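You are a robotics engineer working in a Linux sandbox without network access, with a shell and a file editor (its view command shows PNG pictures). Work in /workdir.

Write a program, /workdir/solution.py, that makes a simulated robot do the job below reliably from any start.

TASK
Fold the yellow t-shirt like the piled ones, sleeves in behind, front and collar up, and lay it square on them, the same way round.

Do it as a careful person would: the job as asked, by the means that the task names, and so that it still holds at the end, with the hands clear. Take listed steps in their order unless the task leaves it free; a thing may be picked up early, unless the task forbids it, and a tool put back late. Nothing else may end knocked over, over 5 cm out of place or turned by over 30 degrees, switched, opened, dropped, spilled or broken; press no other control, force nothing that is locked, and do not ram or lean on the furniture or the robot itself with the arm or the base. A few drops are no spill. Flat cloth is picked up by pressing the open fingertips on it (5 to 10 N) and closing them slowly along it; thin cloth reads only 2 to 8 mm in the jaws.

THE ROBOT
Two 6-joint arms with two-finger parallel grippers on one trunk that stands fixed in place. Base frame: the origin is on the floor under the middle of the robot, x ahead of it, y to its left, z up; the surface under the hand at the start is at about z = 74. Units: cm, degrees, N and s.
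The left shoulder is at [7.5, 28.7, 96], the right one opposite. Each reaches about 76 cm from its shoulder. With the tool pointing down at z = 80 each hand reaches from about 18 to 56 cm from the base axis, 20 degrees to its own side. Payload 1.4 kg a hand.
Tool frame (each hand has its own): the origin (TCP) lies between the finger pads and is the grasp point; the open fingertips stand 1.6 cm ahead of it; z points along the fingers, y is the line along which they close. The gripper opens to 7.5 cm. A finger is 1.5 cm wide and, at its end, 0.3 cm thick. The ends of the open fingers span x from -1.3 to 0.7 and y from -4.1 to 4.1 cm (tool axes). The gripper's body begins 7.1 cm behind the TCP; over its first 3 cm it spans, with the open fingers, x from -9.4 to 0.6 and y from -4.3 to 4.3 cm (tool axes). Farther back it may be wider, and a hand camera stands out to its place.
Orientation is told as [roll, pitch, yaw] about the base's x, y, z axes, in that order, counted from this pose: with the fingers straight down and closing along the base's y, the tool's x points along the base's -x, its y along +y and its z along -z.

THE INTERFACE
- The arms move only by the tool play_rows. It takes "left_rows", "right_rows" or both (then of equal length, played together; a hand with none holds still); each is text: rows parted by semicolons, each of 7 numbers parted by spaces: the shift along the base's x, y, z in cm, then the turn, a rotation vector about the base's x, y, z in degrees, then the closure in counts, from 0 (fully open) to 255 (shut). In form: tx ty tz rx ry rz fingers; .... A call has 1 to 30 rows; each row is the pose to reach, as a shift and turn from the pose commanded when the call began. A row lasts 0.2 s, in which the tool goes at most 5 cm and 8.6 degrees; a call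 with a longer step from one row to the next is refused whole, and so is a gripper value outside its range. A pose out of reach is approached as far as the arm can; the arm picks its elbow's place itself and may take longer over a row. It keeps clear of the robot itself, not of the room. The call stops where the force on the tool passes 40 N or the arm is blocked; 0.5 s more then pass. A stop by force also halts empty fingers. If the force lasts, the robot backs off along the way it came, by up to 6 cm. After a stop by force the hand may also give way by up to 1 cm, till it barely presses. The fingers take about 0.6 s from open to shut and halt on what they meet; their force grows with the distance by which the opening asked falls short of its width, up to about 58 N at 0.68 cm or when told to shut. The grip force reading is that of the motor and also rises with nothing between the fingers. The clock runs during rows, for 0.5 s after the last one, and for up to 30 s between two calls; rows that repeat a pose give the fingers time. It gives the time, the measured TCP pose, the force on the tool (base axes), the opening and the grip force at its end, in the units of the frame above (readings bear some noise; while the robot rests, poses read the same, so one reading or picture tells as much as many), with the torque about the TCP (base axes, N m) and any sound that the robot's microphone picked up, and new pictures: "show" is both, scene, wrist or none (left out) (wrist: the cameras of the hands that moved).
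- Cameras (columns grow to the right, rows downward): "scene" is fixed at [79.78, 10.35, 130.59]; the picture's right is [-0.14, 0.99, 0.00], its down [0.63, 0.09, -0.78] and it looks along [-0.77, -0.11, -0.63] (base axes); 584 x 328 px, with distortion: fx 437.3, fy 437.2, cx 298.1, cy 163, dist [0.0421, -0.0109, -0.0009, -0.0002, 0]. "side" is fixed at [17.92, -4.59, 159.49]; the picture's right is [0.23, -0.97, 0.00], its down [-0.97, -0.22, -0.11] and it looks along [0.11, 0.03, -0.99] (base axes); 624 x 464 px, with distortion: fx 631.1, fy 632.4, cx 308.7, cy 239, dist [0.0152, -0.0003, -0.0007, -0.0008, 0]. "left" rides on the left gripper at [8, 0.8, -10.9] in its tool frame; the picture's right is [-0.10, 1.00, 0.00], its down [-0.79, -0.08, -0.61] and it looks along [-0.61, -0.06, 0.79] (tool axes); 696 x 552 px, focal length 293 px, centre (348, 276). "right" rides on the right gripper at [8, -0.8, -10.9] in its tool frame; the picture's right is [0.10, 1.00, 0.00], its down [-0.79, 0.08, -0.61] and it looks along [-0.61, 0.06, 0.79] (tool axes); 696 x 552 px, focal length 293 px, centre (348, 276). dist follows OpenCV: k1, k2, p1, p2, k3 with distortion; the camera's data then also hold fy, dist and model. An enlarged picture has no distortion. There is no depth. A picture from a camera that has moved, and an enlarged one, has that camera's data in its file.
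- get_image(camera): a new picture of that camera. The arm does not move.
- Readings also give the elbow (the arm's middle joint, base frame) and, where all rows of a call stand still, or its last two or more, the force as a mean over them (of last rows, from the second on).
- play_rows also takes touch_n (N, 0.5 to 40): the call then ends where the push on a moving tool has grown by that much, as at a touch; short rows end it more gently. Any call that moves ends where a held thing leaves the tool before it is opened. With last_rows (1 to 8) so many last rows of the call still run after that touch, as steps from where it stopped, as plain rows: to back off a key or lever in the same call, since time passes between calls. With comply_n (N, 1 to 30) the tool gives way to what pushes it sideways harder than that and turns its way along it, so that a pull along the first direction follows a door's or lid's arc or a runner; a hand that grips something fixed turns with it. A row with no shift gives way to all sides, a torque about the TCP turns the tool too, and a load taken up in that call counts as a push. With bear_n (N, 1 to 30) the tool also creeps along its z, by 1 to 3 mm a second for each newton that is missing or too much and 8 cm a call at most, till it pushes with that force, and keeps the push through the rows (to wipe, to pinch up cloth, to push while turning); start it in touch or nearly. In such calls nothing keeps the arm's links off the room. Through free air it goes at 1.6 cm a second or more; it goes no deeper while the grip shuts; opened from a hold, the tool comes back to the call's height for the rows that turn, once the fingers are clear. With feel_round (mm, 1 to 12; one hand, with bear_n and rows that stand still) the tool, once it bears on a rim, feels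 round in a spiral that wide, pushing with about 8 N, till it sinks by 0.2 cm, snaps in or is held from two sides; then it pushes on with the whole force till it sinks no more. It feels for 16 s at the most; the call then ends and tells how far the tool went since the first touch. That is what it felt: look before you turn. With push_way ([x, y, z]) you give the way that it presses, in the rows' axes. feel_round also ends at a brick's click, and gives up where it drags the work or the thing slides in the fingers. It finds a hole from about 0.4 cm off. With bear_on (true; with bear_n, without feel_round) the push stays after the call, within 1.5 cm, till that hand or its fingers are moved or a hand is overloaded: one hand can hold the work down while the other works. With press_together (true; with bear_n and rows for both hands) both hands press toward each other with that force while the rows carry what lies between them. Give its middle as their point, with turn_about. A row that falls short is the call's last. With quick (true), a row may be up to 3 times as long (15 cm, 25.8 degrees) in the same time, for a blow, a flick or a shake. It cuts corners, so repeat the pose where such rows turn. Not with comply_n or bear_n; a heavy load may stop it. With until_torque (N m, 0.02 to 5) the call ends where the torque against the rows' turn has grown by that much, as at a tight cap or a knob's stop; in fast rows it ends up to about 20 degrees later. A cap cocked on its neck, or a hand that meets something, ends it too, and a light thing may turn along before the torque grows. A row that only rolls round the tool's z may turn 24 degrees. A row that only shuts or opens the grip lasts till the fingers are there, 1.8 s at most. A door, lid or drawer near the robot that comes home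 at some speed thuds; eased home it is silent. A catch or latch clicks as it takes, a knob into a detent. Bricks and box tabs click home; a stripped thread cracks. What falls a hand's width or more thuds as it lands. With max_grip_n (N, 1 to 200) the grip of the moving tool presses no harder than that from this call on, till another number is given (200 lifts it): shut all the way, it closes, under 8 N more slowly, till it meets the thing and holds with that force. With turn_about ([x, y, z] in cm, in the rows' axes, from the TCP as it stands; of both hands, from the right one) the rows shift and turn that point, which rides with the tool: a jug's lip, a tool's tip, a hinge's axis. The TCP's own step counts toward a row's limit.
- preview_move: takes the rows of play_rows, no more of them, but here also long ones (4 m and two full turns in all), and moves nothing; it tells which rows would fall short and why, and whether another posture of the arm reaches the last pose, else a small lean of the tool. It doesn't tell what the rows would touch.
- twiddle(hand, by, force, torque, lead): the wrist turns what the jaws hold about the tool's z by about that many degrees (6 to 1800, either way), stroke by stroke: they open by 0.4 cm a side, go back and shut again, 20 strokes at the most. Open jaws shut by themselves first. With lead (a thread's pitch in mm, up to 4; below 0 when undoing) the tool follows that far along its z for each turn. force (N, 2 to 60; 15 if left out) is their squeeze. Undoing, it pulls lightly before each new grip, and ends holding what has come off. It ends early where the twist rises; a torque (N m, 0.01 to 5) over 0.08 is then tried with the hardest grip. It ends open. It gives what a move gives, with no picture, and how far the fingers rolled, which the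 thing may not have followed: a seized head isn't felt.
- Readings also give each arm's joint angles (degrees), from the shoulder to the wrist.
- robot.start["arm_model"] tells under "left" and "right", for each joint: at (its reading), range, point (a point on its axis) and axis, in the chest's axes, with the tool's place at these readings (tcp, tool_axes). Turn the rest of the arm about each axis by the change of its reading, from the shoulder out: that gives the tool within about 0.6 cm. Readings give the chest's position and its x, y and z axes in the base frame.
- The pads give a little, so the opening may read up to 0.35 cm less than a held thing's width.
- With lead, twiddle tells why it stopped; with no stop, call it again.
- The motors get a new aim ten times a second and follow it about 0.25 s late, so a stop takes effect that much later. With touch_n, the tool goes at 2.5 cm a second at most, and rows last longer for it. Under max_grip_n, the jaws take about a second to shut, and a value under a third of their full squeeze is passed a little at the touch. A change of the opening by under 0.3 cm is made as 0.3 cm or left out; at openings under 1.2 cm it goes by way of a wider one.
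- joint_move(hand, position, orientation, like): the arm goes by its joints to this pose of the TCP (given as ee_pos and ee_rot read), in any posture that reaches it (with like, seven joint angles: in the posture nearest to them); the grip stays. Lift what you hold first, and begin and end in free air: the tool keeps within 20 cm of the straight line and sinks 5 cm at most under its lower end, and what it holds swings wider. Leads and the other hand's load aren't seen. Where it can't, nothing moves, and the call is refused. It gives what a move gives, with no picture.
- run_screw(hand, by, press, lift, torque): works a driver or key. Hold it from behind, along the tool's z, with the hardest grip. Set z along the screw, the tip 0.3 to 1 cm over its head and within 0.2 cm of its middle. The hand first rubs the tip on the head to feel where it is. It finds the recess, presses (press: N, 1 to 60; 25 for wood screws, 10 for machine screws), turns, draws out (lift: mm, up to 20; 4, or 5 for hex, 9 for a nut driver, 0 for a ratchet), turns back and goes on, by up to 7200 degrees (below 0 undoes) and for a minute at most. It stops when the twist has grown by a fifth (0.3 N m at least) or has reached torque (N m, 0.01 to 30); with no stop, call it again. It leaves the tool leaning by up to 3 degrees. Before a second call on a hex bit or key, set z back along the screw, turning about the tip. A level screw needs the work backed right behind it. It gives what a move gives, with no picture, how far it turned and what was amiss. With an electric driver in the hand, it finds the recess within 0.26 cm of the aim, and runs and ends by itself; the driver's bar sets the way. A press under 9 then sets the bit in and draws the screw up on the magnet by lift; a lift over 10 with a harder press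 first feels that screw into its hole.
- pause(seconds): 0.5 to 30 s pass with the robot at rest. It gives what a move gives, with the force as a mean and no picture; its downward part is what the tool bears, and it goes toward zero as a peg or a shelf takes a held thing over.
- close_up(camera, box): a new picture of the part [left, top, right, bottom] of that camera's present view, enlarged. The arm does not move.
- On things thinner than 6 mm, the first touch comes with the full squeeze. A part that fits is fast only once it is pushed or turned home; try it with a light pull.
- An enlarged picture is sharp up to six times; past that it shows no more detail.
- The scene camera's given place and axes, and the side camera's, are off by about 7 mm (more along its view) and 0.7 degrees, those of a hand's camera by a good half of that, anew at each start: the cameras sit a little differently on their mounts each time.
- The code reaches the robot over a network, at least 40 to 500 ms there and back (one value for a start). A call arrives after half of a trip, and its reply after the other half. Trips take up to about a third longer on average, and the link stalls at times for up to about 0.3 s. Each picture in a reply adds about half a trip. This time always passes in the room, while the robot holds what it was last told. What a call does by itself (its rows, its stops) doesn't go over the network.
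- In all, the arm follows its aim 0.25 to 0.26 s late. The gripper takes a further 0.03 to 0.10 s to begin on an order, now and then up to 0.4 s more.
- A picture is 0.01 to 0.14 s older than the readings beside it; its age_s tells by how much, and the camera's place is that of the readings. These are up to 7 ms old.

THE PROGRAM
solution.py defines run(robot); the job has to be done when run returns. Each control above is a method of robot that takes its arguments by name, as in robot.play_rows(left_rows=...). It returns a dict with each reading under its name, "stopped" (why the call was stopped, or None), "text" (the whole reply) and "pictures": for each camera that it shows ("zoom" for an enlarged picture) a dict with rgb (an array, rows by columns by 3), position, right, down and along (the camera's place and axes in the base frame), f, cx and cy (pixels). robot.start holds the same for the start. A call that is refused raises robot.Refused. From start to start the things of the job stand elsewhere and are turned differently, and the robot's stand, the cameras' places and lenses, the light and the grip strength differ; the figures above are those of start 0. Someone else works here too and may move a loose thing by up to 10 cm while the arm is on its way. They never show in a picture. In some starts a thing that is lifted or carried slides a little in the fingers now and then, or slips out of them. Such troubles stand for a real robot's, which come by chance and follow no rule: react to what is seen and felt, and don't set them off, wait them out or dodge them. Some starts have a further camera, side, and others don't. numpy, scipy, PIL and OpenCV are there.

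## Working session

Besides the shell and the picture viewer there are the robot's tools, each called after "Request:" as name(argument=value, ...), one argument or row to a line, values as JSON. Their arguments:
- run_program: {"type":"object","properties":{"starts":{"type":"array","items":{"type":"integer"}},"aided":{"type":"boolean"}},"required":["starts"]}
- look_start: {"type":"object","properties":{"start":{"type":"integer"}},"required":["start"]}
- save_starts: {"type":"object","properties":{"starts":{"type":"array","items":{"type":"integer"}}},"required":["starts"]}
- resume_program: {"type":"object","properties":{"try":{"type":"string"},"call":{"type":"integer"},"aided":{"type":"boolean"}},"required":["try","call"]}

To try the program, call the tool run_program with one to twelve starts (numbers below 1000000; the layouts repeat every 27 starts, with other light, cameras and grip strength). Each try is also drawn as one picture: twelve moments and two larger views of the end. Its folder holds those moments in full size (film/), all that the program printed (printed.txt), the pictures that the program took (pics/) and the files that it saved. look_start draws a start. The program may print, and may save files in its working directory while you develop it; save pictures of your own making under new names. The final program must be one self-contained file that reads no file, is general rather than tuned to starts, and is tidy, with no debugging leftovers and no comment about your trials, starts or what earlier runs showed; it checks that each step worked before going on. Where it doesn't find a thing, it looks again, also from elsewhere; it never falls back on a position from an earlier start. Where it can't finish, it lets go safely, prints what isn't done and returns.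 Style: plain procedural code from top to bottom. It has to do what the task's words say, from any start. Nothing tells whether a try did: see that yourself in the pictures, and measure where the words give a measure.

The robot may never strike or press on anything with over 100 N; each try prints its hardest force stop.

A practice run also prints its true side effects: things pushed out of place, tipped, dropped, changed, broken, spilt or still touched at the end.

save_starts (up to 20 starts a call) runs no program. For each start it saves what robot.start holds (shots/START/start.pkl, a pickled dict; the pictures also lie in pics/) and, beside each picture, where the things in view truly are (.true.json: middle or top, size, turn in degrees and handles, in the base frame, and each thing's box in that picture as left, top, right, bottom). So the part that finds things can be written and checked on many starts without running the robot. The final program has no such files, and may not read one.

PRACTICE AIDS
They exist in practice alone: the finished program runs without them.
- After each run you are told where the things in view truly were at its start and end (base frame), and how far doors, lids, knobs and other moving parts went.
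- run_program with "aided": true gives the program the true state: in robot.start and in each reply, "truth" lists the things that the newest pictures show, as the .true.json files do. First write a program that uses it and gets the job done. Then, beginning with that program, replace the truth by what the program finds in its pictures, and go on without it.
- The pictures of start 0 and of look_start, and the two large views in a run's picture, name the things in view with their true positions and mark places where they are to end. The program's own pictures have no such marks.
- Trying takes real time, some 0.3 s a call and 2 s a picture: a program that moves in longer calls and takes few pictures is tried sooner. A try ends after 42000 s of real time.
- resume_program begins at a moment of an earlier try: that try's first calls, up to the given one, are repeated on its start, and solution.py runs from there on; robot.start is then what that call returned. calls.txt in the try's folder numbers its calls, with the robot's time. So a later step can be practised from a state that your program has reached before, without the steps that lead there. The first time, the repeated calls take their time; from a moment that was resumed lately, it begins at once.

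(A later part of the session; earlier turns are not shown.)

```bash
cd /workdir && wc final.py && sed -n 1,330p final.py
```

```text
 1037  5998 46441 final.py
"""Folds the yellow t-shirt and lays it on the pile.

Each side is pinched along its fold line, lifted and laid down under the body. The strip is then lifted by its
middle, so that it hangs in half, and is laid on the pile collar first. A pile that the left hand can't reach over is
slid nearer for that, and slid back afterwards.

Lengths are in cm and angles in degrees. A frame is (x, y, heading); places in it are (along, across).
A pose is (fingertip place, tool axes, opening).
"""
import cv2
import numpy as np
from scipy import ndimage
from scipy.optimize import least_squares
from scipy.spatial.transform import Rotation

HANDS = ("left", "right")
SIDE = {"left": 1, "right": -1}
X, Y, Z = np.eye(3)

# The robot.
DOWN = np.diag([-1.0, 1.0, -1.0])
TIP = np.array([0.0, 0.0, 1.6])
OPEN = 7.5
SHOULDER = {hand: np.array([6.0, 30.0 * SIDE[hand], 96.0]) for hand in HANDS}
PLATFORM = np.array([[-20, -42, 60], [17.6, 42, 85]])
HAND_BALLS = np.array([[-6.5, 2.5, -10], [-6.5, -2.5, -10], [-2, 2.5, -10], [-2, -2.5, -10], [4, 0, -11],
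                       [8.3, 0, -11.5], [0, 0, -4]])
BALL_RADII = np.array([4, 4, 5, 4.5, 4.5, 4.5, 5.5, 4.5, 4, 3.5, 3.5, 3.5, 3.5, 1.5, 2.7, 2.5])
# Usual size of an arm's errors: six joints, shifts in tool and base axes, the camera's turn and shift.
ERROR_SPREAD = np.array([0.5, 1, 1, 2, 2, 3] + [0.5] * 3 + [0.6] * 3 + [0.4] * 3 + [0.35] * 3)
FIRM = 1e3
DRAW_LAG = 1.6

# The things: heights, and clockwise outlines about the middle of the flat shirt's hem and of a piled shirt.
TABLE = 74.0
CLOTH = TABLE + 0.25
PILE_RIM = TABLE + 3.3
PILE_TOP = TABLE + 4.0
HALF_SHIRT = np.array([(0, 15.1), (23.3, 15.1), (22, 18.9), (30, 23.8), (30.8, 23.1), (35.3, 14.5), (38.9, 6.8),
                       (40.1, 5.1), (39.1, 3)])
SHIRT = np.vstack([HALF_SHIRT, (38.7, 0), HALF_SHIRT[::-1] * [1, -1]])
PILE = np.array([(-9.8, 0), (-9.2, 6.3), (-7.8, 7.7), (-2.1, 7.6), (5.9, 8.2), (7.3, 6.7), (7.9, 5), (8.9, 4.1),
                 (8.2, -0.4), (8.9, -4.8), (7.9, -5.9), (7.3, -7.5), (6.4, -8.6), (-8.2, -8.4), (-9.1, -7.5)])
PILE_SIDE = 9.0
PILE_RADIUS = 6.1
PUSH_ROLL = 25.0
UNFOLDED = 30.0
LOOKOUTS = ((30, 0), (44, 0), (34, -20), (34, 20))

# The folds: by side, the fold line's distance from the middle, how far it is lifted inward and up, and the least and
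# most by which the shirt is drawn along as it is laid down.
FOLD_LINE = {-1: 7.8, 1: 9.3}
FOLD_LIFT = {-1: (14.3, 15.9), 1: (17.0, 14.3)}
FOLD_DRAG = {-1: (6, 13), 1: (2.5, 2.5)}
SIDE_GRIPS = (2.8, 34.0)
SIDE_GAP = 4.0
HALF_LINE = 18.9
HALF_GRIP = 4.5
HALF_GAP = 7.2
HANG = 17.6
TUCK = 22.0
LAID_GRIP = -7.4
EASY_REACH = 71.0
FULL_REACH = 73.0
NEAREST_GRIP = 23.0
FARTHEST_GRIP = 62.5
MOST_DRAWN = 3.7

state = {}


class Trouble(Exception):
    pass


def must(done, trouble):
    if not done:
        raise Trouble(trouble)


# ---------------------------------------------------------------- geometry

def rotation(vector):
    return Rotation.from_rotvec(vector, degrees=True).as_matrix()


def turn_between(axes, other):
    return Rotation.from_matrix(other @ axes.T).as_rotvec(degrees=True)


def angle_between(axes, other):
    return np.linalg.norm(turn_between(axes, other))


def unit(vector):
    return vector / np.sqrt(vector @ vector)


def cross(a, b):
    return np.array([a[1] * b[2] - a[2] * b[1], a[2] * b[0] - a[0] * b[2], a[0] * b[1] - a[1] * b[0]])


def tool_axes(yaw=0.0, roll=0.0, pitch=0.0):
    """Axes of a tool whose pinched ridge heads along yaw, rolled about the ridge and pitched along it."""
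    return Rotation.from_euler("ZXY", [yaw, roll, pitch], degrees=True).as_matrix() @ DOWN


def to_local(frame, points):
    return (points[..., :2] - frame[:2]) @ rotation(frame[2] * Z)[:2, :2]


def to_base(frame, along, across, z=TABLE):
    return np.array([frame[0], frame[1], z]) + rotation(frame[2] * Z) @ [along, across, 0]


def outside_by(points, polygon):
    """Signed distance of points from a polygon."""
    sides = np.roll(polygon, -1, 0) - polygon
    rel = points[:, None] - polygon
    share = np.clip((rel * sides).sum(2) / (sides ** 2).sum(1), 0, 1)
    distance = np.linalg.norm(rel - share[..., None] * sides, axis=2).min(1)
    spans = (rel[..., 1] > 0) != (rel[..., 1] > sides[:, 1])
    right = (sides[:, 0] * rel[..., 1] - sides[:, 1] * rel[..., 0]) * sides[:, 1] > 0
    return np.where((spans & right).sum(1) % 2, -distance, distance)


# ---------------------------------------------------------------- arm model

def linkage(hand, position, axes):
    """Joint points, joint axes and the room to the joints' stops (about degrees) at a TCP pose."""
    base = SHOULDER[hand]
    wrist = position - 16.7 * axes[:, 2] - 4.32 * axes[:, 0]
    out = unit((wrist - base) * [1, 1, 0])
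    normal = cross(Z, out)
    link = unit(axes[:, 2] - normal * (axes[:, 2] @ normal))
    swing = cross(normal, link)
    shoulder, knuckle = base + 2 * out, wrist - 7.37 * link
    span = np.linalg.norm(knuckle - shoulder)
    rise = np.arctan2((knuckle - shoulder) @ Z, (knuckle - shoulder) @ out)
    rise += np.arccos(np.clip((span ** 2 + 26.4 ** 2 - 25.22 ** 2) / (2 * span * 26.4), -1, 1))
    elbow = shoulder + 26.4 * (np.cos(rise) * out + np.sin(rise) * Z)
    fore = knuckle - elbow
    bend = np.degrees(np.arctan2(cross(fore, link) @ normal, fore @ link)) - 13.76
    lean = np.degrees(np.arcsin(axes[:, 2] @ normal))
    roll = np.degrees(np.arctan2(axes[:, 0] @ cross(axes[:, 2], swing), axes[:, 0] @ swing))
    room = np.array([79 - abs(bend), 88 - abs(lean), 118 - abs(roll), 6 * (51.6 - span)])
    return (np.array([base, shoulder, elbow, knuckle, wrist, wrist]),
            np.array([Z, normal, normal, normal, swing, axes[:, 2]]), room)


def error_terms(hand, position, axes):
    """How the errors of an arm shift and turn its tool at a read pose."""
    points, joint_axes, _ = linkage(hand, position, axes)
    return np.c_[np.radians(cross(joint_axes.T, (position - points).T)), axes, np.eye(3)], joint_axes.T


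def pose_error(terms, errors):
    return terms[0] @ errors[:12], rotation(terms[1] @ errors[:6])


def read_pose(reply, hand):
    turned = Rotation.from_euler("xyz", reply[hand + "_ee_rot"], degrees=True)
    return np.array(reply[hand + "_ee_pos"], float), turned.as_matrix() @ DOWN


def tip_pose(hand, position, axes):
    """True fingertip place and tool axes for a read TCP pose."""
    shift, twist = pose_error(error_terms(hand, position, axes), state["errors"][hand])
    return position + shift + twist @ axes @ TIP, twist @ axes


def tcp_pose(hand, tip, axes):
    """TCP pose to command so that the fingertips truly come to a place."""
    position, read = tip - axes @ TIP, axes
    for _ in range(2):
        shift, twist = pose_error(error_terms(hand, position, read), state["errors"][hand])
        position, read = tip - axes @ TIP - shift, twist.T @ axes
    return position, read


def joint_room(hand, tip, axes):
    return linkage(hand, *tcp_pose(hand, tip, axes))[2]


def balls(hand, tip, axes):
    """Centres of the balls that enclose an arm with its hand and camera."""
    position = tip - axes @ TIP
    (_, shoulder, elbow, knuckle, wrist, _), joint_axes, _ = linkage(hand, position, axes)
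    return np.vstack([shoulder + np.outer([1 / 3, 2 / 3, 1], elbow - shoulder),
                      elbow + np.outer([0.25, 0.5, 0.75, 1], knuckle - elbow),
                      wrist, wrist - 6.5 * joint_axes[4], position + HAND_BALLS @ axes.T])


def arm_clearance(left, right):
    return (np.linalg.norm(left[:, None] - right, axis=2) - BALL_RADII[:, None] - BALL_RADII).min(1)


def room_clearance(centres):
    """Clearance of an arm's outer balls from the table and from the robot's own platform."""
    beside = np.maximum(np.maximum(PLATFORM[0] - centres, centres - PLATFORM[1]), 0)
    inside = np.maximum(np.minimum(centres - PLATFORM[0], PLATFORM[1] - centres).min(1), 0)
    return (np.minimum(np.linalg.norm(beside, axis=1) - inside, centres[:, 2] - TABLE) - BALL_RADII)[3:]


def postures(wishes, firmness, slack=0.0):
    """Tip places and tool angles near the wished ones that the arms reach, clear of each other and the room.

    wishes: hand -> (tip, [yaw, roll, pitch]); firmness: hand -> cost of a degree off each angle;
    slack: how far all tips may readily shift together. Also gives the remaining strain.
    """
    def unpack(guess):
        shift = np.r_[slack * guess[:2], 0]
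        return {hand: (tip + shift, angles + offsets / np.array(firmness[hand]))
                for (hand, (tip, angles)), offsets in zip(wishes.items(), guess[2:].reshape(-1, 3))}

    def strains(guess):
        parts, centres = [], []
        for hand, (tip, angles) in unpack(guess).items():
            axes = tool_axes(*angles)
            centres.append(balls(hand, tip, axes))
            parts += [6 - joint_room(hand, tip, axes), 4 * (1.2 - room_clearance(centres[-1]))]
        if len(centres) == 2:
            parts.append(1.5 * (4.6 - arm_clearance(*centres)))
        return np.r_[guess, np.logaddexp(0, np.concatenate(parts) - 1)]

    fit = least_squares(strains, np.zeros(2 + 3 * len(wishes)), max_nfev=40, ftol=1e-3)
    return unpack(fit.x), np.sqrt(2 * fit.cost)


def posed(plan, gap):
    return {hand: (tip, tool_axes(*angles), gap) for hand, (tip, angles) in plan.items()}


def shifted(pose, shift, gap=None):
    return pose[0] + shift, pose[1], pose[2] if gap is None else gap


# ---------------------------------------------------------------- motion

def aimed_pose(hand):
    """The pose that a hand was last sent to."""
    return (*tip_pose(hand, *state["aim"][hand]), state["gap"][hand])


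def reached_tip(hand):
    return tip_pose(hand, *read_pose(state["reply"], hand))[0]


def thickness(hand):
    return state["reply"][hand + "_finger_gap"]


def send(paths, **options):
    """Plays one row for each pose of the hands' paths; tells whether all rows ran."""
    rows, ends = {}, {}
    for hand, poses in paths.items():
        origin, origin_axes = state["aim"][hand]
        lines = []
        for tip, axes, gap in poses:
            position, read = ends[hand] = tcp_pose(hand, tip, axes)
            step = np.r_[position - origin, turn_between(origin_axes, read)]
            lines.append(" ".join(f"{value:.3f}" for value in step) + f" {round(255 * (1 - gap / OPEN))}")
        rows[hand + "_rows"] = ";".join(lines)
    state["reply"] = reply = state["robot"].play_rows(**rows, **options)
    state["gap"].update({hand: poses[-1][2] for hand, poses in paths.items()})
    state["stopped"] = bool(reply["stopped"])
    whole = not state["stopped"] and "out of reach" not in reply["text"]
    if not whole:
        settle(0.5)
        ends = {hand: read_pose(state["reply"], hand) for hand in paths}
    state["aim"].update(ends)
    return whole


def settle(seconds=1.5):
    """Lets the arms' swing die away, which their readings don't show."""
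    state["reply"] = state["robot"].pause(seconds=seconds)


def within_reach(hand, tip, axes):
    """The tool axes, turned as little as it takes for the arm to reach a place."""
    def lacks(twist):
        return np.r_[0.05 * twist, np.maximum(3.5 - joint_room(hand, tip, rotation(twist) @ axes), 0)]

    if not lacks(np.zeros(3)).any():
        return axes
    return rotation(least_squares(lacks, np.zeros(3), x_scale=5, max_nfev=15, ftol=1e-3).x) @ axes


def between(a, b, share):
    return a[0] + share * (b[0] - a[0]), rotation(share * turn_between(a[1], b[1])) @ a[1], a[2] + share * (b[2] - a[2])


def spans(routes, length, angle):
    """For each leg of the routes, how many steps of a length or angle the busier hand needs."""
    return np.max([[max(np.linalg.norm(b[0] - a[0]) / length, angle_between(a[1], b[1]) / angle, 0.003)
                    for a, b in zip(poses, poses[1:])] for poses in routes.values()], 0)


def detailed(routes):
    """Routes from where the hands are, in short steps that the arms can reach."""
    routes = {hand: [aimed_pose(hand)] + poses for hand, poses in routes.items()}
    counts = spans(routes, 5, 15).astype(int) + 1
    for hand, poses in routes.items():
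        steps = [between(a, b, share) for a, b, count in zip(poses, poses[1:], counts)
                 for share in np.arange(1, count + 1) / count]
        routes[hand] = poses[:1] + [(tip, within_reach(hand, tip, axes), gap) for tip, axes, gap in steps]
    return routes


def eased(routes, speed):
    """Paths, a pose for each row, that take the hands along their routes in step, gently at both ends."""
    routes = detailed(routes)
    marks = np.r_[0, np.cumsum(spans(routes, speed, 7.5))]
    count = int(np.ceil(marks[-1] + 1.8))
    pace = np.minimum(np.minimum(np.arange(count) + 1, count - np.arange(count)) / 2.7, 1)
    places = np.interp(np.cumsum(pace) / pace.sum() * marks[-1], marks, np.arange(len(marks)))
    legs = np.minimum(places.astype(int), len(marks) - 2)
    return {hand: [between(poses[leg], poses[leg + 1], place - leg) for leg, place in zip(legs, places)]
            for hand, poses in routes.items()}


def move(routes, speed=4.2, attempts=3):
    """Moves the hands through their poses at a speed in cm a row; tells whether they got to the end."""
    paths = eased(routes, speed)
    count = len(next(iter(paths.values())))
    most = 30 if min(state["gap"].values()) > 0 else 8
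    for rows in np.array_split(np.arange(count), -(-count // most)):
        if send({hand: poses[rows[0]:rows[-1] + 1] for hand, poses in paths.items()}):
            continue
```

```bash
cd /workdir && cat solution.py && cat wrap.py && ls
```

```text
import sys; sys.path.insert(0,'/workdir')
from wrap import *
def main(robot):
    k=claim('n')
    F.FOLD_LIFT[1],d=(((17,14.3),2.5),((16,13.5),3.3))[k%2]; F.FOLD_DRAG[1]=d,d; F.TUCK=(22,15)[k//2%2]
    say('variant',k%2,F.TUCK); print(k%2,F.TUCK,end=' ')
    F.run(robot)
def run(robot): guarded(main,robot)
"""Logging hooks around final.py for practice runs."""
import final as F, numpy as np
from dev import *
N={'n':0}
def hook(name,before=None,after=None):
    f=getattr(F,name)
    def g(*a,**k):
        if before: before(*a,**k)
        r=f(*a,**k)
        if after: after(r,*a,**k)
        return r
    setattr(F,name,g)
def step(*a): N['n']+=1; N['f']=0
def fol(*a): N['f']+=1; tag(f"way{N['n']}_{N['f']}")
def show(p): return ' '.join(f"{h[0]} {v[0]} {F.Rotation.from_matrix(v[1]@F.DOWN).as_euler('ZXY',degrees=True).round()}" for h,v in p.items())
hook('survey',lambda:(N.update(n=0),tag('survey')),lambda r:say('frame',r[0]))
hook('fold_side',step); hook('lift_middle',step)
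hook('hover',lambda *a:tag(f"hover{N['n']}")); hook('grasp',lambda *a:tag(f"pinch{N['n']}"))
hook('pinch',None,lambda r,h,*a:say('held',h,F.thickness(h),F.state['reply'][h+'_grasp_force']))
hook('follow',fol,lambda r,*a:r or say('FOLLOW FAILED'))
hook('release',lambda *a:tag(f"open{N['n']}")); hook('lay_back',lambda *a:say('LAY BACK'))
hook('locate',lambda *a:tag(f"after{N['n']}"),lambda r,*a:say('located',r[0][0],[-round(float(r[0][1][-1]),2),round(float(r[0][1][1]),2)],round(r[0][2],2),*[f'other {x[2]:.1f}' for x in r[1:]]))
hook('still_there',None,lambda r,*a:r or say('MOVED?'))
hook('find_pile',lambda *a:tag('pile'))
hook('fit_pile',None,lambda r,*a:say('pilefit',r[0],round(r[1],2)))
hook('carry',None,lambda *a:tag('over3'))
hook('laying_route',None,lambda r,*a:[say('lay',show(p)) for p in r])
hook('inspect',lambda *a:tag('after3'))
def tp(): 
    return [np.r_[truth(c)['centre'],truth(c)['yaw']+90] for c in('blue','red') if truth(c)]
hook('slide',lambda a,b,s:(tag('slide%d'%s),say('slide',a,b,s,'true',*tp())))
hook('find_top',lambda *a:tag('end'),lambda r,*a:say('top',r,'true',*tp()))
hook('inspect',None,lambda *a:say('Y',{k:v for k,v in (truth('yellow') or {}).items() if k not in('box','name')}))
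hook('draw',lambda t,s:(tag('draw'),say('draw',t,s,'true',*tp())))
hook('note_slid',None,lambda *a:say('slid',F.state['slid'],'true',*tp()))
hook('plan_grips',None,lambda r,*a:say('grips',r['order'],{h:v[1].round() for h,v in r['pinch'].items()},r['aside'].round(),round(r['strain'],1)))
__pycache__
asg.py
b17.py
cal1.py
cal2.pkl
cal2.py
chk.py
chk2.py
chk3.py
clos.py
cmp.py
col.py
coll.py
coll2.py
coll3.py
core.py
dbg10.py
dbg11.py
dev.py
ev.py
exp16.py
exp_full.py
fake.py
fake2.py
fin.py
final.py
final_v1.py
final_v2.py
final_v3.py
final_v4.py
fk.sh
flaps.py
fs.py
gaps.py
hov.py
jfit.py
kin.py
layouts.pkl
lib.py
m_right.png
m_scene.png
m_side.png
mont.py
ortho.py
ov.py
perr.py
perr2.py
pics
pile.py
plat.py
plat2.py
rate.py
raw.py
reach.py
reach2.py
reach3.py
res.py
res2.py
res3.py
res4.py
res5.py
res6.py
runs
sheet.py
shots
slv.py
solution.py
splay.py
st2.py
start0
steps.py
strips.py
t3.py
t4.py
t5.py
tab.py
tcal.py
tips.py
tips2.py
tk.py
tk2.py
tmpl.py
tp.py
two.py
v.png
v2.png
vis.py
wid.py
wrap.py
```

```bash
cd /workdir && sed -n 330,700p final.py
```

```text
            continue
        off = np.sum([[np.linalg.norm(tip - reached_tip(hand)) + angle_between(axes, aimed_pose(hand)[1]) / 8
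                       for tip, axes, _ in poses] for hand, poses in paths.items()], 0)
        if off[-1] < 2:
            return True
        rest = min(rows[off[rows].argmin()] + 3, count - 1)
        return (attempts > 1 and not state["stopped"]
                and move({hand: poses[rest:] for hand, poses in paths.items()}, speed, attempts - 1))
    return True


def least_clearance(routes):
    routes = detailed(routes)
    count = max(map(len, routes.values()))
    left, right = ([balls(hand, *pose[:2]) for pose in routes.get(hand, [aimed_pose(hand)] * count)] for hand in HANDS)
    return min(arm_clearance(*pair).min() for pair in zip(left, right))


def travel(goals):
    """Takes empty hands to their poses, by way of their own sides where they would come close."""
    options = []
    for outward in (0, 10, 20):
        routes = {hand: [shifted(pose, outward * SIDE[hand] * Y * np.clip((22 - SIDE[hand] * pose[0][1]) / 20, 0, 1))
                         for pose in (aimed_pose(hand), goal)] + [goal] for hand, goal in goals.items()}
        options.append((least_clearance(routes) - 0.03 * outward, routes))
        if options[-1][0] > 4:
            break
    return move(max(options, key=lambda option: option[0])[1])


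def park_left():
    travel({"left": (np.array([34, 18, 97.0]), tool_axes(-60), OPEN)})


def side_by_side(x, y, spread, z, yaw=0.0):
    """Mirrored poses of the two open hands."""
    return {hand: (np.array([x, y + SIDE[hand] * spread, z]), tool_axes(SIDE[hand] * yaw), OPEN) for hand in HANDS}


# ---------------------------------------------------------------- pictures

def camera(view, errors):
    """True place and axes (right, down, along) of the camera of a view."""
    picture = view["picture"]
    shift, twist = pose_error(view["terms"], errors)
    arm = picture["position"] - view["position"] + view["axes"] @ errors[15:18]
    return (view["position"] + shift + twist @ arm,
            twist @ rotation(view["axes"] @ errors[12:15]) @ np.c_[picture["right"], picture["down"], picture["along"]])


def on_plane(view, pixels, z, errors=None):
    picture = view["picture"]
    place, axes = camera(view, state["errors"][view["hand"]] if errors is None else errors)
    rays = np.c_[(pixels - [picture["cx"], picture["cy"]]) / picture["f"], np.ones(len(pixels))] @ axes.T
    return place + rays * ((z - place[2]) / np.minimum(rays[:, 2], -0.05))[:, None]


def colours(rgb):
    """Log red/green and green/blue ratios against the grey of the picture, and brightness."""
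    smooth = cv2.GaussianBlur(rgb.astype(np.float32), (0, 0), 0.8) + 4
    logs = np.log(smooth)
    red, yellow, light = logs[..., 0] - logs[..., 1], logs[..., 1] - logs[..., 2], smooth.max(2)
    grey = (abs(red - 0.08) < 0.25) & (abs(yellow - 0.08) < 0.28) & (light > 70)
    if grey.sum() < 500:
        return red - 0.08, yellow - 0.1, light
    return red - np.median(red[grey]), yellow - np.median(yellow[grey]), light


def blobs(view, mask, keep):
    """The parts of a mask that lie on the table and pass a test."""
    labels, count = ndimage.label(cv2.morphologyEx(mask.astype(np.uint8), cv2.MORPH_OPEN, np.ones((3, 3), np.uint8)))
    found = np.zeros(mask.shape, bool)
    for number in np.flatnonzero(np.bincount(labels.ravel(), minlength=count + 1)[1:] > 60) + 1:
        blob = labels == number
        x, y, _ = on_plane(view, np.argwhere(blob).mean(0)[None, ::-1], TABLE + 1)[0]
        if 8 < x < 80 and abs(y) < 75 and keep(blob):
            found |= blob
    return found


def rim(mask, light, least):
    """Outline pixels of a mask, without those at the picture's border or at something darker."""
    mask = ndimage.binary_fill_holes(mask)
    contours, _ = cv2.findContours(mask.astype(np.uint8), cv2.RETR_EXTERNAL, cv2.CHAIN_APPROX_NONE)
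    if not contours:
        return np.zeros((0, 2))
    pixels = np.vstack([contour[:, 0] for contour in contours])
    slope = np.stack(np.gradient(cv2.GaussianBlur(mask.astype(np.float32), (0, 0), 2))[::-1], -1)
    outward = -slope[pixels[:, 1], pixels[:, 0]]
    outward /= np.linalg.norm(outward, axis=1)[:, None] + 1e-9
    inner, outer = (ndimage.map_coordinates(light, (pixels + reach * outward).T[::-1], order=1, mode="nearest")
                    for reach in (-4, 5))
    good = ((pixels > 4) & (pixels < np.array(mask.shape[::-1]) - 5)).all(1) & (outer > least * inner)
    return (pixels + 0.5 * outward)[good]


def make_view(reply, hand, picture):
    """A hand camera's picture with the inner and the outline pixels of the yellow shirt and of the pile's top."""
    position, axes = read_pose(reply, hand)
    red, yellow, light = colours(picture["rgb"])
    view = {"hand": hand, "picture": picture, "position": position, "axes": axes, "light": light,
            "terms": error_terms(hand, position, axes)}

    def is_yellow(blob):
        strength = np.median(yellow[blob])
        return strength > 0.55 and np.median(red[blob]) < 0.4 * strength

    shirt = blobs(view, (yellow > 0.38) & (red < 0.62 * yellow) & (red > -0.05), is_yellow)
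    pile = blobs(view, (red < -0.22) & (yellow < 0.0) & (light > 40), lambda blob: blob.sum() > 400)
    covered = ndimage.maximum_filter(shirt, 11)
    view["shirt"] = np.argwhere(shirt[::3, ::3])[:, ::-1] * 3.0, rim(shirt, light, 0.72)
    view["pile"] = np.argwhere(pile[::3, ::3])[:, ::-1] * 3.0, rim(pile, light * ~(covered & ~pile), 0.45)
    return view


def look(hands=HANDS):
    settle()
    return [make_view(state["reply"], hand, state["robot"].get_image(camera=hand)["pictures"][hand]) for hand in hands]


def shows(views, thing):
    return sum(len(view[thing][1]) for view in views) > 150


def points_of(views, thing, z):
    """Inner and outline points of a thing that lies at a height."""
    return [np.vstack([on_plane(view, view[thing][part], z) for view in views]) for part in (0, 1)]


def thinned(items, count):
    return items[np.linspace(0, len(items) - 1, min(count, len(items))).astype(int)]


def fit_outline(polygon, inner, edge, headings):
    """Frame that lays a polygon over the inner and outline points of a thing, and how far most of these miss it."""
    inner, edge = thinned(inner, 150), thinned(edge, 200)

    def misses(frame):
        return np.r_[outside_by(to_local(frame, edge), polygon),
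                     np.maximum(outside_by(to_local(frame, inner), polygon), 0)]

    moments = cv2.moments(polygon.astype(np.float32))
    middle = moments["m10"] / moments["m00"] * X
    fits = [least_squares(misses, np.r_[(np.median(inner, 0) - rotation(heading * Z) @ middle)[:2], heading],
                          loss="soft_l1", f_scale=0.3, max_nfev=20, x_scale=[1, 1, 3]) for heading in headings]
    best = min(fits, key=lambda fit: fit.cost)
    return np.r_[best.x[:2], (best.x[2] + 180) % 360 - 180], np.percentile(abs(best.fun[:len(edge)]), 85)


# ---------------------------------------------------------------- calibration

def tip_pixels(view, errors):
    """Where the two open fingertips should show in a view."""
    picture = view["picture"]
    shift, twist = pose_error(view["terms"], errors)
    tips = view["position"] + shift + np.array([[0.65, -3.95, 1.6], [0.65, 3.95, 1.6]]) @ (twist @ view["axes"]).T
    place, axes = camera(view, errors)
    local = (tips - place) @ axes
    return local[:, :2] / local[:, 2:] * picture["f"] + [picture["cx"], picture["cy"]]


def seen_tip_pixels(views):
    """Where the two open fingertips show in the views of one hand."""
    light = np.max([view["light"] for view in views], 0)
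    pixels = []
    for column, row in tip_pixels(views[0], np.zeros(18)).round().astype(int):
        patch = light[row - 30:row + 50, column - 35:column + 35]
        labels, _ = ndimage.label(patch < (np.percentile(patch, 8) + np.percentile(patch, 70)) / 2)
        rows, columns = np.nonzero(labels == np.bincount(labels[-1], labels[-1] > 0).argmax())
        pixels.append([columns[rows <= rows.min() + 2].mean() + column - 35, rows.min() + row - 30.5])
    return np.array(pixels)


def calibrate(views, frame):
    """Fits both arms' errors and the flat shirt's place and size to its outline; gives its frame if all views agree."""
    samples = []
    for view in views:
        inner, edge = (pixels[outside_by(to_local(frame, on_plane(view, pixels, CLOTH)), SHIRT) < 12]
                       for pixels in view["shirt"])
        if len(edge) > 200:
            samples.append((view, thinned(edge, 60), thinned(inner, 25)))
    own = {hand: [view for view, _, _ in samples if view["hand"] == hand] for hand in HANDS}
    if min(map(len, own.values())) < 2:
        return None
    tips = {hand: seen_tip_pixels(own[hand]) for hand in HANDS}

    def unpack(guess):
        return SHIRT * (1 + 0.02 * guess[3:5]), dict(zip(HANDS, guess[5:].reshape(2, 18) * ERROR_SPREAD))

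    def outline_misses(guess):
        outline, errors = unpack(guess)
        for view, edge, inner in samples:
            points = on_plane(view, np.vstack([edge, inner]), CLOTH, errors[view["hand"]])
            miss = outside_by(to_local(guess[:3], points), outline)
            yield miss[:len(edge)], np.maximum(miss[len(edge):], 0)

    def misses(guess, loose):
        errors = unpack(guess)[1]
        seen = np.concatenate([np.concatenate(pair) for pair in outline_misses(guess)]) / loose
        off = np.ravel([tip_pixels(own[hand][0], errors[hand]) - tips[hand] for hand in HANDS])
        shifts = np.ravel([view["terms"][0] @ errors[view["hand"]][:12] for view, _, _ in samples])
        return np.r_[seen / (1 + 4 * seen ** 2) ** 0.25, off / (1 + off ** 2 / 4) ** 0.25, shifts / 0.9, guess[3:]]

    guess = np.r_[frame, np.zeros(38)]
    for loose in (4.0, 1.2, 0.35):
        guess = least_squares(misses, guess, args=(loose,), max_nfev=25, ftol=1e-4).x
    agreeing = [view for (view, _, _), (edge, _) in zip(samples, outline_misses(guess)) if np.median(abs(edge)) < 0.35]
    if len(agreeing) < len(samples):
        return calibrate(agreeing, guess[:3]) if len(agreeing) == len(samples) - 1 > 5 else None
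    state["outline"], state["errors"] = unpack(guess)
    return guess[:3]


# ---------------------------------------------------------------- finding things

def shirt_views(frame):
    """Views of the shirt from both of its sides."""
    x, y, _ = to_base(frame, 20, 0)
    travel(side_by_side(min(x, 44), y, 16, 94, -76))
    return look()


def survey():
    """Finds the flat shirt and calibrates the arms on it; gives its frame and the views taken."""
    for lookout in (None,) + LOOKOUTS:
        if lookout:
            travel(side_by_side(*lookout, 12, 99.5))
        views = look()
        if not shows(views, "shirt"):
            continue
        frame, _ = fit_outline(SHIRT, *points_of(views, "shirt", CLOTH), (-40, 0, 40))
        x, y, _ = to_base(frame, 20, 0)
        for poses in (side_by_side(28, y, 12, 99.5), side_by_side(x - 4, y, 14, 88.5, -40)):
            travel(poses)
            views += look()
        views += shirt_views(frame)
        frame = calibrate(views, fit_outline(SHIRT, *points_of(views, "shirt", CLOTH), range(0, 360, 45))[0])
        if frame is not None:
            return frame, views
    raise Trouble("the yellow t-shirt wasn't found lying flat, so it is not folded")


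def folded_outline(edges):
    """The shirt's outline with what lies beyond its two long edges (side -> distance) folded under."""
    outline = state["outline"]
    points = np.vstack([np.linspace(a, b, 20, endpoint=False) for a, b in zip(outline, np.roll(outline, -1, 0))])
    points = points[(points[:, 1] <= edges[1]) & (points[:, 1] >= -edges[-1])]
    return cv2.approxPolyDP(points.astype(np.float32), 0.15, True)[:, 0].astype(float)


def near_half(view, part, frame):
    """Inner or outline points on the camera's side of the shirt; a raised fold looks too wide from behind."""
    points = on_plane(view, view["shirt"][part], CLOTH + 0.3)
    return points[np.sign(to_local(frame, view["picture"]["position"])[1]) * to_local(frame, points)[:, 1] > -4]


def fit_shirt(views, frame, edges):
    """The shirt's frame, its long edges near the expected ones, and how far it differs from such a shape."""
    frame, _ = fit_outline(folded_outline(edges), *points_of(views, "shirt", CLOTH + 0.3), [frame[2]])
    inner, edge = (np.vstack([near_half(view, part, frame) for view in views]) for part in (0, 1))
    seen = dict(edges)
    for _ in range(2):
        frame, miss = fit_outline(folded_outline(seen), inner, edge, [frame[2]])
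        along, across = to_local(frame, edge).T
        for side, line in edges.items():
            beside = side * across[(along > 4) & (along < 33) & (side * across > 0)]
            if line < UNFOLDED and len(beside):
                seen[side] = np.clip(np.median(beside), line - 2.5, line + 2.5)
    return frame, seen, miss


def locate(frame, *shapes):
    """Looks at the shirt and fits each of the expected pairs of long edges to it."""
    views = shirt_views(frame)
    for lookout in LOOKOUTS:
        if shows(views, "shirt"):
            return [fit_shirt(views, frame, edges) for edges in shapes]
        travel(side_by_side(*lookout, 12, 99.5))
        views = look()
    raise Trouble("the yellow t-shirt was lost from view and is not on the pile")


def still_there(frame, edges, hand):
    """Whether the part of the shirt under a hand lies where it was last seen."""
    view, = look([hand])
    outlines = [on_plane(view, view["shirt"][1], CLOTH + height) for height in (0, 0.6, 1.2)]
    near = np.linalg.norm(outlines[0] - view["picture"]["position"], axis=1) < 32
    if near.sum() < 50:
        return False
    misses = [abs(outside_by(to_local(frame, points[near]), folded_outline(edges))) for points in outlines]
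    return np.percentile(np.min(misses, 0), 80) < 2.5


def pile_views(pile):
    """Two views from the right hand over the pile, with the pile clear of the fingers."""
    views = []
    for yaw in (-65, 15):
        angles = np.array([yaw, 0, 0])
        for _ in range(2):
            tip = to_base(pile, 0, 0, PILE_TOP) + tool_axes(*angles) @ [1.5, 0, -22]
            tip[0] = max(tip[0], 32)
            tip, angles = postures({"right": (tip, angles)}, {"right": [0.05, 0.1, 0.1]})[0]["right"]
        travel({"right": (tip, tool_axes(*angles), OPEN)})
        views += look(["right"])
    return views


def fit_pile(views, headings=range(0, 360, 45)):
    return fit_outline(PILE, *points_of(views, "pile", PILE_RIM), headings)


def sight_pile(views):
    """The pile's frame, heading toward the collars, if the views show it, and how far its outline misses."""
    return fit_pile(views) if shows(views, "pile") else (None, np.inf)


def find_pile(pile):
    """The pile's frame from close views, taken first where it is thought to be."""
    for lookout in LOOKOUTS:
        for _ in range(2):
            if pile is not None:
                pile, miss = sight_pile(pile_views(pile))
                if miss < 0.9:
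                    return pile
        travel(side_by_side(*lookout, 12, 99.5))
        pile, _ = sight_pile(look())
    raise Trouble("the pile wasn't found, so the t-shirt is not on it")


def find_top(pile):
    """The frame, near a given one, of whichever shirt lies uppermost on the pile."""
    views = pile_views(pile)
    tops = [points_of(views, thing, z) for thing, z in (("shirt", PILE_TOP + 1), ("pile", PILE_RIM))
            if shows(views, thing)]
    must(tops, "the pile was lost from view and may be out of its place")
    inner, edge = max(tops, key=lambda top: (outside_by(to_local(pile, top[0]), PILE) < 0).sum())
    return fit_outline(PILE, inner, edge, [pile[2]])[0]


# ---------------------------------------------------------------- handling cloth

def press(hand, gaps, force, **options):
    """Takes the fingers through some openings while they bear on the cloth."""
    tip, axes, _ = aimed_pose(hand)
    if not send({hand: [(tip, axes, gap) for gap in gaps]}, bear_n=force, push_way=[0, 0, -1], **options):
        return False
    position, read = state["aim"][hand]
    state["aim"][hand] = np.r_[position[:2], read_pose(state["reply"], hand)[0][2] - 0.5], read
    return True


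def bear_down(hand, pose, force):
    """Sets the fingertips on the cloth at a pose and presses them on it."""
    must(move({hand: [shifted(pose, 0.4 * Z)]}, 2.5), "a hand didn't get down to the cloth, so the job is left undone")
    for _ in range(3):
        height = reached_tip(hand)[2]
        press(hand, [pose[2]] * 4, force)
        if state["reply"][hand + "_force"][2] > 7 or height - reached_tip(hand)[2] < 0.15:
            break


def draw(tips, shift):
    """Presses the fingertips on a thing at these places and draws it along the table."""
    wishes = {hand: (tip, np.zeros(3)) for hand, tip in tips.items()}
    poses = posed(postures(wishes, {hand: [0.05, 0.3, 0.1] for hand in tips})[0], 3)
    travel({hand: shifted(pose, 6 * Z) for hand, pose in poses.items()})
    for hand, pose in poses.items():
        bear_down(hand, pose, 7)
    way = shift + DRAW_LAG * unit(shift)
    send({hand: [shifted(aimed_pose(hand), share * way) for share in np.r_[1:10, 9] / 9] for hand in tips},
         bear_n=7, push_way=[0, 0, -1])
```

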